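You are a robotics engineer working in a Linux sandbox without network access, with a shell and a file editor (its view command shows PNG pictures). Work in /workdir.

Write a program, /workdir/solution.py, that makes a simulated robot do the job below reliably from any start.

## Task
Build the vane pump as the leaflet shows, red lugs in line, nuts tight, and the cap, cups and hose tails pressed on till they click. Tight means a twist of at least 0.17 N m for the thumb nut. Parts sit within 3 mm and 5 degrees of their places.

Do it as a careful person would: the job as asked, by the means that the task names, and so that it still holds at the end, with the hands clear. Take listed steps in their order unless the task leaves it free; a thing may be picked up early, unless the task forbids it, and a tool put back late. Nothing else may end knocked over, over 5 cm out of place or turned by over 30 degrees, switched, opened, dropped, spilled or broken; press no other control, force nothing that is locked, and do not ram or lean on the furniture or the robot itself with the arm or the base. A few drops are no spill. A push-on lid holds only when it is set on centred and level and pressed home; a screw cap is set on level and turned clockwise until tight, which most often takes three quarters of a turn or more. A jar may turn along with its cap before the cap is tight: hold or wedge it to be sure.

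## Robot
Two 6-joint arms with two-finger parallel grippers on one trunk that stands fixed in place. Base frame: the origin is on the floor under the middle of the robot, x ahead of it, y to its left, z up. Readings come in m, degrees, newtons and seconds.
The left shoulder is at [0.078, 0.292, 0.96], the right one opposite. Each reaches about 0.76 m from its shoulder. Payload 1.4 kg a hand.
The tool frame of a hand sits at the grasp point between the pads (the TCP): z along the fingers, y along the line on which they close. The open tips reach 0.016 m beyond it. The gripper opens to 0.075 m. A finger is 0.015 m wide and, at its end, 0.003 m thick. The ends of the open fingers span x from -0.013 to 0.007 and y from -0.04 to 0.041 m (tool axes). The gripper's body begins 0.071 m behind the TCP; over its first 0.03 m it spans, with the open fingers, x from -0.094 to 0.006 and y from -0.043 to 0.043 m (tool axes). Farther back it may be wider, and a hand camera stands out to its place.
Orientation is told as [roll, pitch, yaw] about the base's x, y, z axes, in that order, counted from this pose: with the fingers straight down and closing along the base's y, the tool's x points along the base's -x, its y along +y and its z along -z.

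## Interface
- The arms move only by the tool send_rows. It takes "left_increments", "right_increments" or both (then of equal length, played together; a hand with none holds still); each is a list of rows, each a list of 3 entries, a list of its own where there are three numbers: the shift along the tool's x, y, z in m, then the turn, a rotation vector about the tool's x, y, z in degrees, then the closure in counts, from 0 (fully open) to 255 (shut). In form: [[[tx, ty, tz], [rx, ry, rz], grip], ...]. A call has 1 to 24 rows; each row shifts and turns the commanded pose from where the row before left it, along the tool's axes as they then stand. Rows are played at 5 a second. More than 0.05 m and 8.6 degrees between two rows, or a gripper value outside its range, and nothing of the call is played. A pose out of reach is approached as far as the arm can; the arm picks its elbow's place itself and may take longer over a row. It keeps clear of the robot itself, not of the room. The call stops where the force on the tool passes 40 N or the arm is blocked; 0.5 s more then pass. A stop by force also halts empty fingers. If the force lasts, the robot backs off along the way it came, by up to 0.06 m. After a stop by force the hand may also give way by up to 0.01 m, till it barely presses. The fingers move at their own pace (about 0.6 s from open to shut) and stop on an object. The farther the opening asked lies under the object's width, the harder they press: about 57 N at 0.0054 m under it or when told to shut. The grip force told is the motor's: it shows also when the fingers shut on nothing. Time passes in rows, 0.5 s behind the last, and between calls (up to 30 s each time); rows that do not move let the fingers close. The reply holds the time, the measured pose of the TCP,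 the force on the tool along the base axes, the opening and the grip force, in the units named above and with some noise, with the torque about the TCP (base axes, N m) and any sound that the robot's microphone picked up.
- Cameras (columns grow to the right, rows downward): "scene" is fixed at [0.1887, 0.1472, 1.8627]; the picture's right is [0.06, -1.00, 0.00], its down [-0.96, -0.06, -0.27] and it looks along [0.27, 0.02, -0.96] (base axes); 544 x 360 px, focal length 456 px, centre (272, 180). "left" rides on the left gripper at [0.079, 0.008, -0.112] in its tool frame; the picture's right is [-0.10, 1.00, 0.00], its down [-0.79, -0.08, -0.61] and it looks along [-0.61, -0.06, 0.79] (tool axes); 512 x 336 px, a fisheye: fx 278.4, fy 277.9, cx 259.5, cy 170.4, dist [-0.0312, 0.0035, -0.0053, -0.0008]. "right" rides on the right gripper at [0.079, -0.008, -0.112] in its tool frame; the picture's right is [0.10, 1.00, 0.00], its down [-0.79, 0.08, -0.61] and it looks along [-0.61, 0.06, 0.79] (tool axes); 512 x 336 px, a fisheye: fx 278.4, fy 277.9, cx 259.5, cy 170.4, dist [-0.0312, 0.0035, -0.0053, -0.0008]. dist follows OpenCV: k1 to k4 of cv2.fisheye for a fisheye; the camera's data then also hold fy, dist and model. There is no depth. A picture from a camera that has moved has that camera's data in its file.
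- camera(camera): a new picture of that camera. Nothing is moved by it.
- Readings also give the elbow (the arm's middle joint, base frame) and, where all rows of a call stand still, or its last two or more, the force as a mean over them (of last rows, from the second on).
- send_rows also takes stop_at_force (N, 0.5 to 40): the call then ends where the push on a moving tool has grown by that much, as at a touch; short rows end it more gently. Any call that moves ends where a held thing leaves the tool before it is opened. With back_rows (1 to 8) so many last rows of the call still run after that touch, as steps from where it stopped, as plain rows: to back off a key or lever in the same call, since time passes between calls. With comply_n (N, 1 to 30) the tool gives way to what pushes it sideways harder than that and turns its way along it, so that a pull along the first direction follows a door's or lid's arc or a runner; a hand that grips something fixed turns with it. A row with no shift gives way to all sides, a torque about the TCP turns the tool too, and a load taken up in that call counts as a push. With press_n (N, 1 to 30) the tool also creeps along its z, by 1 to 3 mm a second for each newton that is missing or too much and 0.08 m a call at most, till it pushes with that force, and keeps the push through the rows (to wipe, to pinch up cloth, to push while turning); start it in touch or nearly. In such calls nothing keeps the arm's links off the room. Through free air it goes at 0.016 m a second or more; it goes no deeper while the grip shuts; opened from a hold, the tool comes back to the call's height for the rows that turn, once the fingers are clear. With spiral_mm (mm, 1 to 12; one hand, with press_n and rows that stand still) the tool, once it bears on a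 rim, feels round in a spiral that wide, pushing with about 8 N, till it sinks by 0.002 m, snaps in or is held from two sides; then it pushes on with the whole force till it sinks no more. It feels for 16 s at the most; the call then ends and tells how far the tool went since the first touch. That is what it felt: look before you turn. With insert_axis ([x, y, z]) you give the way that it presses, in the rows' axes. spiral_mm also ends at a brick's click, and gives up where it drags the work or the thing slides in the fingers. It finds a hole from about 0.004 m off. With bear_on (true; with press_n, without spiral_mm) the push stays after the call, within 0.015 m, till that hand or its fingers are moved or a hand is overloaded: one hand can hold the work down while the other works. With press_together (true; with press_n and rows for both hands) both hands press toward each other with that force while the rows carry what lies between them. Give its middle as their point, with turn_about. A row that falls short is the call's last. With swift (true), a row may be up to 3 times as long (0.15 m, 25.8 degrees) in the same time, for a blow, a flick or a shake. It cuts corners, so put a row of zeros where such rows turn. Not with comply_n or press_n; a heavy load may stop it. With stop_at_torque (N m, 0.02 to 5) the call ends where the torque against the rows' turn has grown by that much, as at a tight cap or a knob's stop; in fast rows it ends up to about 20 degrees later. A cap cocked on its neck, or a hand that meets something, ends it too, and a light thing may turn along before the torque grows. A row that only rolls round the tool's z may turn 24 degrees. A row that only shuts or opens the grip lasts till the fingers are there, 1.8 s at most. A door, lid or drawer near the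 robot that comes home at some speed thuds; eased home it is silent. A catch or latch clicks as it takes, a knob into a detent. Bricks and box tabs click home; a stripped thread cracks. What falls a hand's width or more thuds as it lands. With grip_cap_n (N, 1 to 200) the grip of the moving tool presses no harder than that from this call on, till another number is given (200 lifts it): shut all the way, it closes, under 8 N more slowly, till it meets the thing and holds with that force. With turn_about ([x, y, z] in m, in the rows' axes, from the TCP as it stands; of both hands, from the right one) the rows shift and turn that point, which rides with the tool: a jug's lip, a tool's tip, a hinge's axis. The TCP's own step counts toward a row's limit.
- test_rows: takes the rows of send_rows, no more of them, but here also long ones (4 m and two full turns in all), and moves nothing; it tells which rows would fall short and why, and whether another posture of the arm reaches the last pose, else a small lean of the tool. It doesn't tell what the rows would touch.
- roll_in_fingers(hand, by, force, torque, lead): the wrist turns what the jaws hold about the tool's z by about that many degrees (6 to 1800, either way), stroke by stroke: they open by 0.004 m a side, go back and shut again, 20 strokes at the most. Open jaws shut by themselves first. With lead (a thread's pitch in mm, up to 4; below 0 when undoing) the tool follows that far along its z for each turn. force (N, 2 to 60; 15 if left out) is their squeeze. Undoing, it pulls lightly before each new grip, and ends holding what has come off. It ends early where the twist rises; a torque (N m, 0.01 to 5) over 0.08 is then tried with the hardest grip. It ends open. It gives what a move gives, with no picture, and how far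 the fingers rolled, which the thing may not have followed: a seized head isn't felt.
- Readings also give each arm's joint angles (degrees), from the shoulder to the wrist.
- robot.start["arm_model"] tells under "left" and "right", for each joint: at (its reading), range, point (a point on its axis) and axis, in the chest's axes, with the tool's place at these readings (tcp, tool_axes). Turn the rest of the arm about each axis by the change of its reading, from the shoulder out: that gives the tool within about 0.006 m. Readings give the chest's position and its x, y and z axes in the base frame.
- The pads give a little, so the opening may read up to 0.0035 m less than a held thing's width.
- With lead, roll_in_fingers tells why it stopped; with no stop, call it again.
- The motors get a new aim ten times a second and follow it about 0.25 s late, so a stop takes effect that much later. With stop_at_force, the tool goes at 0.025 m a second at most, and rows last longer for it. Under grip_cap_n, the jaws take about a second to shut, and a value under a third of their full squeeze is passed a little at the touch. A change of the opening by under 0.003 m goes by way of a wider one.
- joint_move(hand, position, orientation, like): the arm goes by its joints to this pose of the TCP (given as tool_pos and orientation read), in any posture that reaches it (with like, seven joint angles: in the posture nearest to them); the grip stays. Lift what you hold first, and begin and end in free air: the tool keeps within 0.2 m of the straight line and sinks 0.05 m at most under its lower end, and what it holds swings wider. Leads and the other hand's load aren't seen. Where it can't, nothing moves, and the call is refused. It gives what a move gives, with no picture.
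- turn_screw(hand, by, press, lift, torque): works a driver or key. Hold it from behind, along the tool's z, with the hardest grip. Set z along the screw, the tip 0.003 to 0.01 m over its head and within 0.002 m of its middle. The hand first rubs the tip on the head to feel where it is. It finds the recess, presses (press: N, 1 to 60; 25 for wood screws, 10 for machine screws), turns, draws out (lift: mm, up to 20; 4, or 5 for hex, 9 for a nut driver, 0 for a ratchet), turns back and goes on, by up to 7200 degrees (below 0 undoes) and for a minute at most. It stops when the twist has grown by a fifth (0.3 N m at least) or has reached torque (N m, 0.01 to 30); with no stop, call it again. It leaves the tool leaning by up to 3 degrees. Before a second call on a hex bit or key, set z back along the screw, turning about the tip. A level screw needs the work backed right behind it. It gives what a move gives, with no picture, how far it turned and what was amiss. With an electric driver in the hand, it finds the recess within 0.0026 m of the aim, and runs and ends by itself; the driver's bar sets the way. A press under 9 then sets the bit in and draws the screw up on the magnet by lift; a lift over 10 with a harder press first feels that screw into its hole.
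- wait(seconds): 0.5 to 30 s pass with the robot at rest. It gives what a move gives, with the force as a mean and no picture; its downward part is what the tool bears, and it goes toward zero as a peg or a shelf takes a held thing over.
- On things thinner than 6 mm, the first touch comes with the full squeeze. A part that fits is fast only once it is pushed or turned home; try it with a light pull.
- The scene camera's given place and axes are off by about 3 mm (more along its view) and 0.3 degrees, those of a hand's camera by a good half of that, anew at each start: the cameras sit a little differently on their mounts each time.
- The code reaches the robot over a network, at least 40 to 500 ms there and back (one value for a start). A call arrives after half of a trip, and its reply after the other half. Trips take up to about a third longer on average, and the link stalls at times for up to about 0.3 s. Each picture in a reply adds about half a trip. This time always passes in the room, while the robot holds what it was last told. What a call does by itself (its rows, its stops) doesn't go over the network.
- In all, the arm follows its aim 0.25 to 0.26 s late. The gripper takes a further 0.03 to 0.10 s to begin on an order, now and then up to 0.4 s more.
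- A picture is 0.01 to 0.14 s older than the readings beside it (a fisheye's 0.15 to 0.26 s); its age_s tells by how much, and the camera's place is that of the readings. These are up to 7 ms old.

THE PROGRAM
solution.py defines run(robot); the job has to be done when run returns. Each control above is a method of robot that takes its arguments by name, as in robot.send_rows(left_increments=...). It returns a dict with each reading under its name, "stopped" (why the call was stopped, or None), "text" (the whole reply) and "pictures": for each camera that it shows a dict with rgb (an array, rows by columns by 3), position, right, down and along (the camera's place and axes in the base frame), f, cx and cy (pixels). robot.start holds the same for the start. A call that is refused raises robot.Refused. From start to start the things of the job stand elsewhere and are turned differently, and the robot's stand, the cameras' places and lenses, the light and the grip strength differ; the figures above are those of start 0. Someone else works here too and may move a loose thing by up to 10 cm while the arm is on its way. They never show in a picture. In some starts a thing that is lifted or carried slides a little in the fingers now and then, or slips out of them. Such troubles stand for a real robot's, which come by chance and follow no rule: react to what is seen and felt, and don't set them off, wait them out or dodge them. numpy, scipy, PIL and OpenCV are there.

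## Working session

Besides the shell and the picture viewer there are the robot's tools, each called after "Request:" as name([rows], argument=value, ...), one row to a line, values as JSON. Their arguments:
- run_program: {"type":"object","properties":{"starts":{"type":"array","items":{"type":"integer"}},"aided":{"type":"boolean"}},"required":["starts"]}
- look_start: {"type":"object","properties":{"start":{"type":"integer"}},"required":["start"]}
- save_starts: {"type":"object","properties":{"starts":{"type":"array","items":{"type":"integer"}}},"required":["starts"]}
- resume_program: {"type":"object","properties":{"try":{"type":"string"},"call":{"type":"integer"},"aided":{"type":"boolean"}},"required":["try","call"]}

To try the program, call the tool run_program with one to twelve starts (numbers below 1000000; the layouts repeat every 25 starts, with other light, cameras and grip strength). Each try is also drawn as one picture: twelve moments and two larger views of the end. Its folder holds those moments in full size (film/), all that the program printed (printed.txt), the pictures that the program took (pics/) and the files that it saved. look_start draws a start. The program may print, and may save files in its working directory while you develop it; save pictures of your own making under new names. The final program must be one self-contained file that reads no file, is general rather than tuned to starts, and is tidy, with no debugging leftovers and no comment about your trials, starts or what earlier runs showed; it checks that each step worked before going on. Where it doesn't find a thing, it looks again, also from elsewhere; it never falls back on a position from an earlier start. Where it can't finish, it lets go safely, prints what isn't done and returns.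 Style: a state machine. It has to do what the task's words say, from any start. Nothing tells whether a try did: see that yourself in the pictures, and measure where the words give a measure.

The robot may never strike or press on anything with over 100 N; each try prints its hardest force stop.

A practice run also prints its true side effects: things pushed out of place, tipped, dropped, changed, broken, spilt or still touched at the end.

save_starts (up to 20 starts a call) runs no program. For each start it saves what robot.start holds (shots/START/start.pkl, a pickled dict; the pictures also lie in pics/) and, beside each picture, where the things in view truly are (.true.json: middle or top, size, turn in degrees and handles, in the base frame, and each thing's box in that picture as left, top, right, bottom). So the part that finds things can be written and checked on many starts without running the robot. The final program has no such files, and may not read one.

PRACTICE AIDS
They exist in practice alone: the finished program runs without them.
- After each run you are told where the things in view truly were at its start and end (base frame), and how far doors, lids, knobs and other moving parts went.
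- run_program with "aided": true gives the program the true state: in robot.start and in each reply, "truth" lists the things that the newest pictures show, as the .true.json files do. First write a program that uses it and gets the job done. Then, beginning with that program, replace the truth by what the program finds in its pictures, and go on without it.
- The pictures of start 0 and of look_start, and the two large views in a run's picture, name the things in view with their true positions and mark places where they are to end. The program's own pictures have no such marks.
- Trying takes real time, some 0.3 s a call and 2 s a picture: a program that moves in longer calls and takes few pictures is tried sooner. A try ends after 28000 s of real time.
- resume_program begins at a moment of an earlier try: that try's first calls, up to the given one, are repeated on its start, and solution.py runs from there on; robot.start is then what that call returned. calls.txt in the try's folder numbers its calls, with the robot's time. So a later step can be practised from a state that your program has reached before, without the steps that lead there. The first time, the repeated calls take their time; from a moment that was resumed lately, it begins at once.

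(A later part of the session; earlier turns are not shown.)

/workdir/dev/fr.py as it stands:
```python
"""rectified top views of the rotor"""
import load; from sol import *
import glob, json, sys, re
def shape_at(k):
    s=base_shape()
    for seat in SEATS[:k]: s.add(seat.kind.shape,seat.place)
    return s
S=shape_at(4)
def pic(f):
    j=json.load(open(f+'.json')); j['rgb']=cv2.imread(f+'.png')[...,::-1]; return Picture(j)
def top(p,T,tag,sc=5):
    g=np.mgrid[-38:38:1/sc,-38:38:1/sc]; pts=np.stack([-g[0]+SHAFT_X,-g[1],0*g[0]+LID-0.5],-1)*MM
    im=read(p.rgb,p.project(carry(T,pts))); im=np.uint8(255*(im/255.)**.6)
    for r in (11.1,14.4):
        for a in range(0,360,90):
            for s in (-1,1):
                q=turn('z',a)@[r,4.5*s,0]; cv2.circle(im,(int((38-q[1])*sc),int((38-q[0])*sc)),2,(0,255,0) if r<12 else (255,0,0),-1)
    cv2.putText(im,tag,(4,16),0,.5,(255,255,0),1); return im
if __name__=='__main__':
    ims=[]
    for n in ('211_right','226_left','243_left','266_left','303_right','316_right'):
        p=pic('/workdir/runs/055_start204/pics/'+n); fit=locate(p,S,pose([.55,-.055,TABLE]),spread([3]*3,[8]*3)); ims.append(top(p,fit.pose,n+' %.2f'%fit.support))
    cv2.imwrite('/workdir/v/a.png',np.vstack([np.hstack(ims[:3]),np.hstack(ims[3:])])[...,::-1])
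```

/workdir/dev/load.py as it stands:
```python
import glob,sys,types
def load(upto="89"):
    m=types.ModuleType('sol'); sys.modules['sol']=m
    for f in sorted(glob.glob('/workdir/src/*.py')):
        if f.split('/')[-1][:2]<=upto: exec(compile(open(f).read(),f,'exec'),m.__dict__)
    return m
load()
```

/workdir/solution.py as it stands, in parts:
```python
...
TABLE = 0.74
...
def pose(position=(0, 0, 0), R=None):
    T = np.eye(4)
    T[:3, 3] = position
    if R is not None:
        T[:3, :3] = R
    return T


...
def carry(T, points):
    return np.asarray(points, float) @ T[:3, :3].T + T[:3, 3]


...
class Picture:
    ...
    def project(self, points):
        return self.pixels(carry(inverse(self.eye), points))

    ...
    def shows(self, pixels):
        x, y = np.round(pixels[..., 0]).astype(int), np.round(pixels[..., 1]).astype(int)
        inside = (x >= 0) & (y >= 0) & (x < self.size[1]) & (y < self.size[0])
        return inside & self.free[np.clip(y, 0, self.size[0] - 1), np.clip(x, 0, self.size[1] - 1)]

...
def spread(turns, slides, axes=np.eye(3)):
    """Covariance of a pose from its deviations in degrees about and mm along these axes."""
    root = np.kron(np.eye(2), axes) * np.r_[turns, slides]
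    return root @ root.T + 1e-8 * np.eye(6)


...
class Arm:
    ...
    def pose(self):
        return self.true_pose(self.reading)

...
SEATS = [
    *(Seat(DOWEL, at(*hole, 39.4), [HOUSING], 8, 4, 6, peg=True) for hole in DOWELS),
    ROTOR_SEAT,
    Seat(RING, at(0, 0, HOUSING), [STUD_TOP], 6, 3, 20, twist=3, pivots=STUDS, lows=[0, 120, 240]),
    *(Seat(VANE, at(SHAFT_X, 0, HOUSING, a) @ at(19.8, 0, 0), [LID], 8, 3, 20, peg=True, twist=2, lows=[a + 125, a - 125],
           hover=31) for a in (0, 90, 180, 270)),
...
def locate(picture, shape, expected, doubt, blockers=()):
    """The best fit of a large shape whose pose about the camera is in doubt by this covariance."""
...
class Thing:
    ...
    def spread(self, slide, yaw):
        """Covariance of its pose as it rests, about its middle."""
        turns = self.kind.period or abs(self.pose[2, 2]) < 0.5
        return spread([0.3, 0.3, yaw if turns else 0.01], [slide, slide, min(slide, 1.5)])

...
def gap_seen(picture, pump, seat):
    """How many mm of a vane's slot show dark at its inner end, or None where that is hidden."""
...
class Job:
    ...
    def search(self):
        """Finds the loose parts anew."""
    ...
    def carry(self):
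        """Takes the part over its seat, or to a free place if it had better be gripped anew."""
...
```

```bash
cd /workdir; cmp solution.py final_072.py 2>&1 || cmp solution.py dev/final_072.py; python -m py_compile solution.py && echo ok; cd dev; cat fv.py; echo ------; cat fg.py
```

```text
ok
"""python fv.py RUN : dowel and vane stages from the pictures of a final-build run"""
import load; from sol import *
import glob, json, sys, re
PUMP={6:(.55,.045),9:(.45,.045),0:(.55,.095),1:(.55,.045),2:(.5,.095),3:(.45,-.055),4:(.55,-.055),5:(.45,-.055),7:(.5,-.005),8:(.45,-.005),16:(.55,-.055),19:(.5,.095),21:(.45,.045),23:(.5,-.005),
      10:(.45,.095),11:(.45,.095),12:(.5,.095),13:(.45,.095),14:(.5,-.005),15:(.45,-.055),17:(.5,-.005),18:(.45,-.055),20:(.5,-.005),22:(.55,.095),24:(.45,.095)}
def shape_at(k):
    s=base_shape()
    for seat in SEATS[:k]: s.add(seat.kind.shape,seat.place)
    return s
STAGE={3:shape_at(3),8:shape_at(8)}
rows=[]
for d in sorted(glob.glob(f'/workdir/runs/{sys.argv[1]}_*')):
    st=int(d.split('start')[-1]); P=pose([*PUMP[st%25],TABLE]); c=carry(P,[-.0035,0,.081]); L=[]
    for f in sorted(glob.glob(d+'/pics/*t.json'),key=lambda f:int(re.search(r'(\d+)_\w+\.json',f)[1])):
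        n=int(re.search(r'(\d+)_\w+\.json',f)[1]); j=json.load(open(f))
        if n<40 or n>420 or math.dist(j['position'],c)>.23: continue
        j['rgb']=cv2.imread(f[:-4]+'png')[...,::-1]; p=Picture(j)
        if not p.shows(p.project(c)): continue
        L.append((n,p))
    out=[]
    for k,part in ((3,ROTOR),(8,RING)):
        good=[]
        for n,p in L:
            if k==3 and n>200: break
            ring=carry(P,np.array([flat(a)*.019+[-.0035,0,.081] for a in range(0,360,20)]))
            if np.median(read(p.rgb,p.project(ring)[None]).max(-1))>115: continue
            fit=locate(p,STAGE[k],P,spread([3]*3,[8]*3))
            ring=carry(fit.pose,np.array([flat(a)*.021+[-.0035,0,.081] for a in range(0,360,20)])); rim=carry(fit.pose,np.array([flat(a)*.04+[0,0,.081] for a in range(10,360,20)]))
            dark=np.percentile(read(p.rgb,p.project(ring)[None]).max(-1),80)<0.7*np.median(read(p.rgb,p.project(rim)[None]).max(-1))
            if fit.support>.55 and dark: good.append((n,p,fit))
            if k==3 and good: break
        if not good: out.append(np.zeros((260,260,3),np.uint8)); continue
        n,p,fit=good[-1]; m=carry(fit.pose,[0,0,.081 if k==8 else .065]); u=p.project(m); r=int((50 if k==8 else 62)*.278/math.dist(m,p.eye[:3,3]))
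        im=cv2.resize(cv2.getRectSubPix(p.rgb,(2*r,2*r),(float(u[0]),float(u[1]))),(260,260),interpolation=cv2.INTER_CUBIC); im=np.uint8(255*(im/255.)**.6)
        cv2.putText(im,f'{st} call {n}',(4,16),0,.5,(255,255,0),1); out.append(im)
    rows+=out
rows+=[rows[0]*0]*(-len(rows)%6)
cv2.imwrite('/workdir/v/a.png',np.vstack([np.hstack(rows[i:i+6]) for i in range(0,len(rows),6)])[...,::-1])
------
from fr import *
PUMP={0:(.55,.095),2:(.5,.095),3:(.45,-.055),7:(.5,-.005),10:(.45,.095),14:(.5,-.005),15:(.45,-.055),17:(.5,-.005),19:(.5,.095),20:(.5,-.005),21:(.45,.045),23:(.5,-.005)}
LAST={325:307,327:296,328:360,332:327,335:288,339:268,340:291,342:277,344:280,346:261,348:313}
num=lambda f:int(re.search(r'(\d+)_\w+\.json',f)[1]); ims=[]
for st,last in list(LAST.items())[int(sys.argv[1])::2]:
    P=pose([*PUMP[st%25],TABLE]); c=carry(P,[0,0,.08]); L=[]
    for f in sorted(glob.glob(f'/workdir/runs/071_start{st}/pics/*t.json'),key=num):
        if not last-(70 if st==327 else 3)<=num(f)<=last+22: continue
        p=pic(f[:-5])
        if math.dist(p.eye[:3,3],c)>.3 or not p.shows(p.project(c)): continue
        fit=locate(p,S,P,spread([3]*3,[8]*3))
        if fit.support<.5: continue
        g=[gap_seen(p,fit.pose,s) for s in SEATS[4:8]]; print(st,num(f),'%.2f'%fit.support,g,flush=True)
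        cv2.imwrite(f'/workdir/v/g_{st}_{num(f)}.png',top(p,fit.pose,f'{st} {num(f)}',4)[...,::-1])
```

```bash
cd /workdir/dev; nproc; ls -d /workdir/runs/072_*; timeout 330 python fv.py 072; echo rc $?
```

```text
2
/workdir/runs/072_start352
/workdir/runs/072_start353
/workdir/runs/072_start357
/workdir/runs/072_start358
/workdir/runs/072_start360
/workdir/runs/072_start363
/workdir/runs/072_start364
/workdir/runs/072_start367
/workdir/runs/072_start373
/workdir/runs/072_start374
rc 0
```

View /workdir/v/a.png

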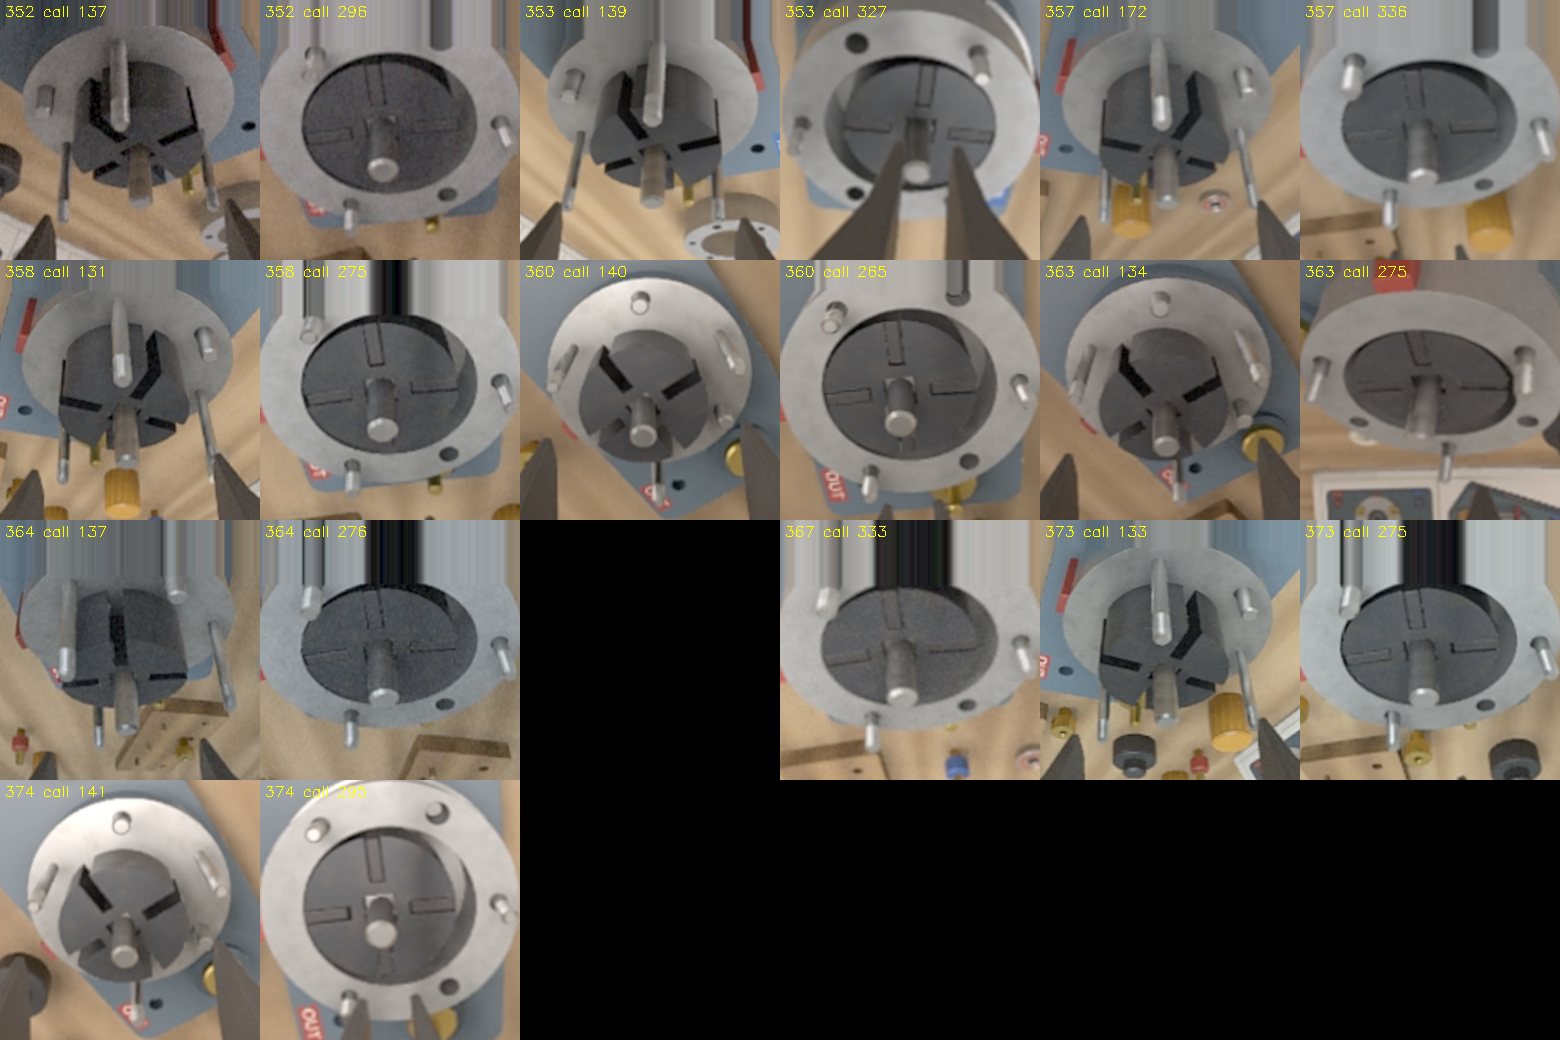

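```bash
cd /workdir/dev; cat > fg2.py <<'E'
from fr import *
PUMP={2:(.5,.095),3:(.45,-.055),7:(.5,-.005),8:(.45,-.005),10:(.45,.095),13:(.45,.095),14:(.5,-.005),17:(.5,-.005),23:(.5,-.005),24:(.45,.095)}
LAST={352:296,353:327,357:336,358:275,360:265,363:275,364:276,367:333,373:275,374:295}
num=lambda f:int(re.search(r'(\d+)_\w+\.json',f)[1])
for st,last in list(LAST.items())[int(sys.argv[1])::2]:
    P=pose([*PUMP[st%25],TABLE]); c=carry(P,[0,0,.08])
    for f in sorted(glob.glob(f'/workdir/runs/072_start{st}/pics/*t.json'),key=num):
        if not last-(25 if st==353 else 3)<=num(f)<=last+22: continue
        p=pic(f[:-5])
        if math.dist(p.eye[:3,3],c)>.3 or not p.shows(p.project(c)): continue
        fit=locate(p,S,P,spread([3]*3,[8]*3))
        if fit.support<.5: continue
        g=[gap_seen(p,fit.pose,s) for s in SEATS[4:8]]; print(st,num(f),'%.2f'%fit.support,g,flush=True)
        cv2.imwrite(f'/workdir/v/h_{st}_{num(f)}.png',top(p,fit.pose,f'{st} {num(f)}',4)[...,::-1])
E
rm -f /workdir/v/h_*; (timeout 170 python fg2.py 0 > g0.txt 2>&1 &  timeout 170 python fg2.py 1 > g1.txt 2>&1; wait); cat g0.txt g1.txt; grep -n -A32 "^def gap_seen" /workdir/solution.py
```

```text
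352 295 0.66 [np.float64(0.0), np.float64(0.0), np.float64(0.0), None]
352 296 0.64 [np.float64(0.0), np.float64(0.0), np.float64(1.0), None]
352 301 0.78 [None, np.float64(0.0), np.float64(0.0), np.float64(0.0)]
352 315 0.51 [None, np.float64(0.0), np.float64(4.0), np.float64(0.0)]
357 335 0.61 [np.float64(0.0), np.float64(0.0), np.float64(0.0), None]
357 336 0.62 [np.float64(0.0), np.float64(0.0), np.float64(0.0), None]
357 340 0.75 [None, np.float64(0.0), np.float64(0.0), np.float64(0.0)]
360 264 0.72 [np.float64(0.75), np.float64(1.5), np.float64(0.75), None]
360 265 0.73 [np.float64(0.5), np.float64(1.5), np.float64(0.75), None]
360 269 0.67 [None, np.float64(0.0), np.float64(0.0), np.float64(0.0)]
364 275 0.68 [np.float64(0.0), np.float64(0.0), np.float64(0.0), None]
364 276 0.67 [np.float64(0.0), np.float64(0.0), np.float64(0.0), None]
364 281 0.76 [None, np.float64(0.0), np.float64(0.0), np.float64(0.0)]
373 274 0.66 [np.float64(1.5), np.float64(0.0), np.float64(0.0), None]
373 275 0.67 [np.float64(1.5), np.float64(0.0), np.float64(0.0), None]
373 280 0.72 [None, np.float64(0.0), np.float64(0.0), np.float64(0.0)]
353 315 0.67 [np.float64(0.0), None, np.float64(1.25), np.float64(12.25)]
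353 326 0.68 [np.float64(0.0), None, np.float64(0.0), np.float64(1.75)]
353 327 0.68 [np.float64(0.0), None, np.float64(0.0), np.float64(1.5)]
353 331 0.73 [None, np.float64(0.0), np.float64(0.0), np.float64(0.0)]
358 274 0.71 [np.float64(0.0), np.float64(1.5), np.float64(0.0), None]
358 275 0.71 [np.float64(0.0), np.float64(1.5), np.float64(0.0), None]
358 280 0.75 [None, np.float64(0.0), np.float64(0.0), np.float64(0.0)]
363 275 0.70 [None, np.float64(0.0), np.float64(1.25), np.float64(0.0)]
367 332 0.63 [np.float64(0.0), np.float64(0.0), np.float64(0.0), None]
367 333 0.62 [np.float64(0.0), np.float64(0.0), np.float64(0.0), None]
367 339 0.74 [None, np.float64(0.0), np.float64(0.75), np.float64(0.0)]
367 354 0.52 [None, np.float64(0.0), np.float64(0.5), np.float64(0.0)]
374 294 0.67 [np.float64(0.0), np.float64(0.0), np.float64(1.75), None]
374 295 0.67 [np.float64(0.0), np.float64(0.0), np.float64(1.75), None]
374 299 0.69 [None, np.float64(0.0), np.float64(0.0), np.float64(0.0)]
1349:def gap_seen(picture, pump, seat):
1350-    """How many mm of a vane's slot show dark at its inner end, or None where that is hidden."""
1351-    along, across = np.mgrid[-10:3:0.25, -7:7.1:0.5]
1352-    points = carry(seat.place, np.stack([along, across, np.full_like(along, 29.5)], -1) * MM)
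1353-    pixels, eye = picture.project(carry(pump, points)), carry(inverse(pump), picture.eye[:3, 3])
1354-    shown = picture.shows(pixels) & ~BASE.hides(points.reshape(-1, 3), eye, MM, 2 * MM).reshape(along.shape)
1355-    beside, middle = shown & (np.abs(across) > 4), np.abs(across[0]) <= 1
1356-    if not shown[(np.abs(along + 6) <= 3) & (np.abs(across) <= 2)].all() or beside.sum() < 60:
1357-        return None
1358-    light = read(picture.tones[..., 0], pixels)
1359-    return 0.25 * np.sum((light[:, middle].mean(1) < 0.65 * np.median(light[beside])) & shown[:, middle].all(1))
1360-
1361-
1362-def find_by_edges(pictures, kind, places, blockers):
1363-    """Parts of a kind that may rest at some of these places, found by their edges alone, the likeliest first."""
1364-    maps = [np.array([cv2.GaussianBlur(cv2.dilate(edges, None), (0, 0), 1) for edges in picture.edges((0, 0), picture.size[::-1])])
1365-            for picture in pictures]
1366-
1367-    def votes(picture, edges, T, steps):
1368-        points, runs, dark, weights = (column[::2] for column in visible_edges(picture, kind.shape, T))
1369-        x, y = np.round(picture.project(carry(T, points)[:, None] + steps)).astype(int).T
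1370-        bins = eighths(edge_pixels(picture, T, points, runs, dark)[1])
1371-        return edges[bins, y.clip(0, picture.size[0] - 1), x.clip(0, picture.size[1] - 1)] @ weights / weights.sum()
1372-
1373-    guesses, found, tiles = [], [], np.unique(places // 0.05, axis=0, return_inverse=True)[1].ravel()
1374-    for tile, rest in itertools.product((places[tiles == k] for k in np.unique(tiles)), kind.rests):
1375-        turns = [pose(tile.mean(0), turn("z", yaw)) @ rest for yaw in kind.yaws(rest, 15)]
1376-        scores = np.array([[votes(*view, T, tile - tile.mean(0)) for T in turns] for view in zip(pictures, maps)])
1377-        scores = np.sort(scores, 0)[-3:].mean(0)
1378-        best, place = np.unravel_index(scores.argmax(), scores.shape)
1379-        guesses.append((scores.max(), Thing(kind, shifted(turns[best], tile[place] - tile.mean(0)))))
1380-    for _, guess in sorted(guesses, key=lambda guess: -guess[0])[:8]:
1381-        seen = [glimpse(picture, guess, 1.5, 5, blockers) for picture in pictures]
```

```bash
cd /workdir/v; python - <<'E'
import cv2,numpy as np
n=['352_296','352_301','352_315','353_315','353_327','353_331','363_275','374_295']
ims=[cv2.resize(cv2.imread(f'h_{k}.png'),(380,380)) for k in n]
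cv2.imwrite('b.png',np.vstack([np.hstack(ims[:4]),np.hstack(ims[4:])]))
E
cat /workdir/runs/072_start353/printed.txt | head -40; echo; cat /workdir/runs/072_start363/printed.txt | head -40; sed -n '308,333p' /workdir/runs/072_start353/calls.txt | cut -c1-140
```

```text
Fitted 20 of 20 parts
Nuts tightened with 0.40, 0.32, 0.46 N m

A vane is being drawn in: its slot shows a gap of 3.2 mm
Fitted 20 of 20 parts
Nuts tightened with 0.32, 0.43, 0.37 N m
308 510.9 s send_rows
309 512.2 s send_rows
310 513.4 s send_rows
311 515.2 s send_rows
312 516.9 s send_rows
313 518.5 s send_rows
314 520.8 s send_rows
315 521.6 s send_rows
316 522.7 s send_rows
317 524.9 s send_rows
318 525.0 s camera
319 527.0 s joint_move
320 530.4 s send_rows
321 533.6 s send_rows
322 533.7 s camera
323 535.2 s send_rows
324 536.9 s send_rows
325 537.0 s camera
326 537.9 s send_rows
327 539.5 s send_rows
328 541.6 s send_rows
329 541.7 s camera
330 545.4 s send_rows
331 545.6 s camera
332 547.9 s send_rows
333 549.1 s send_rows
```

View /workdir/v/b.png

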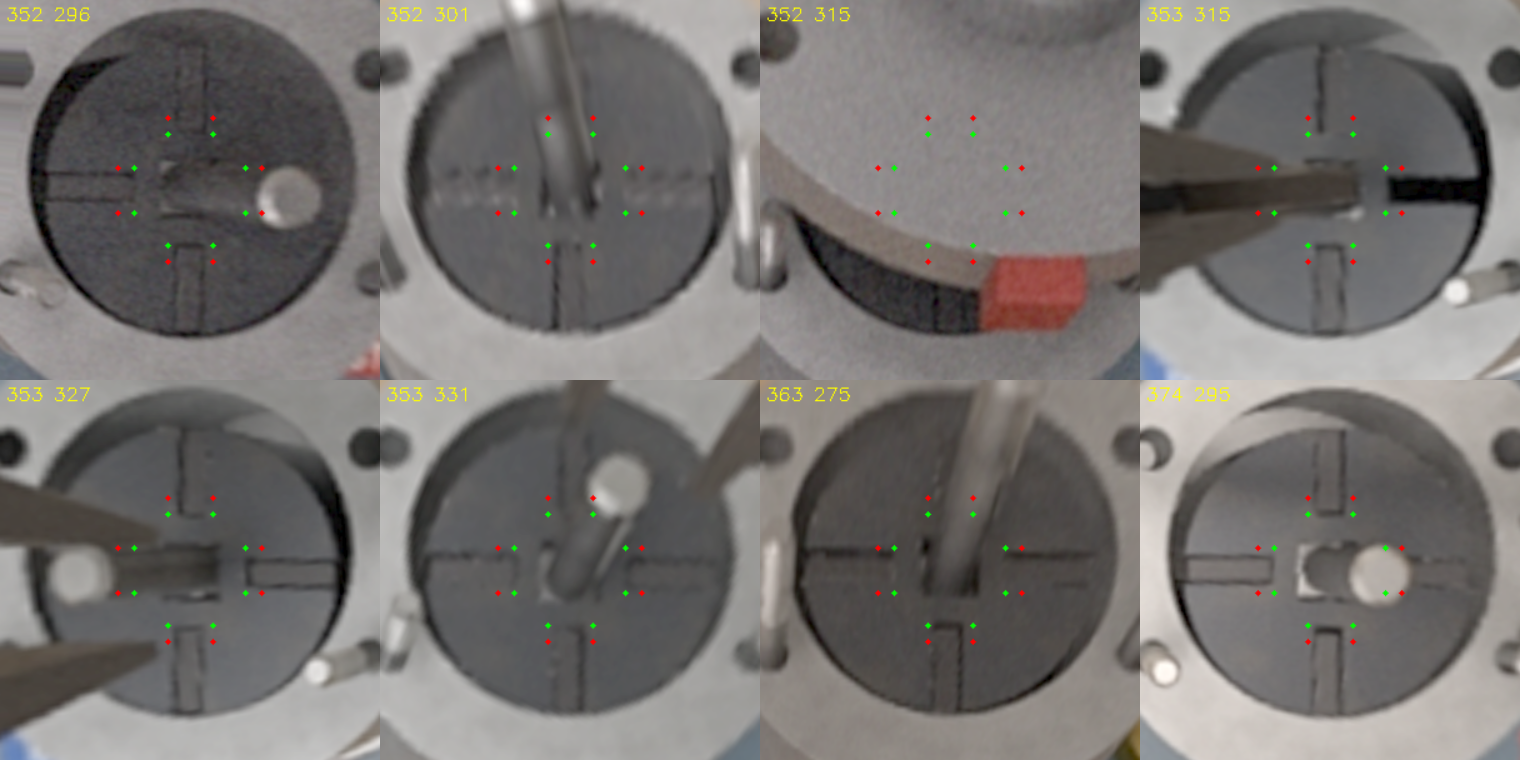

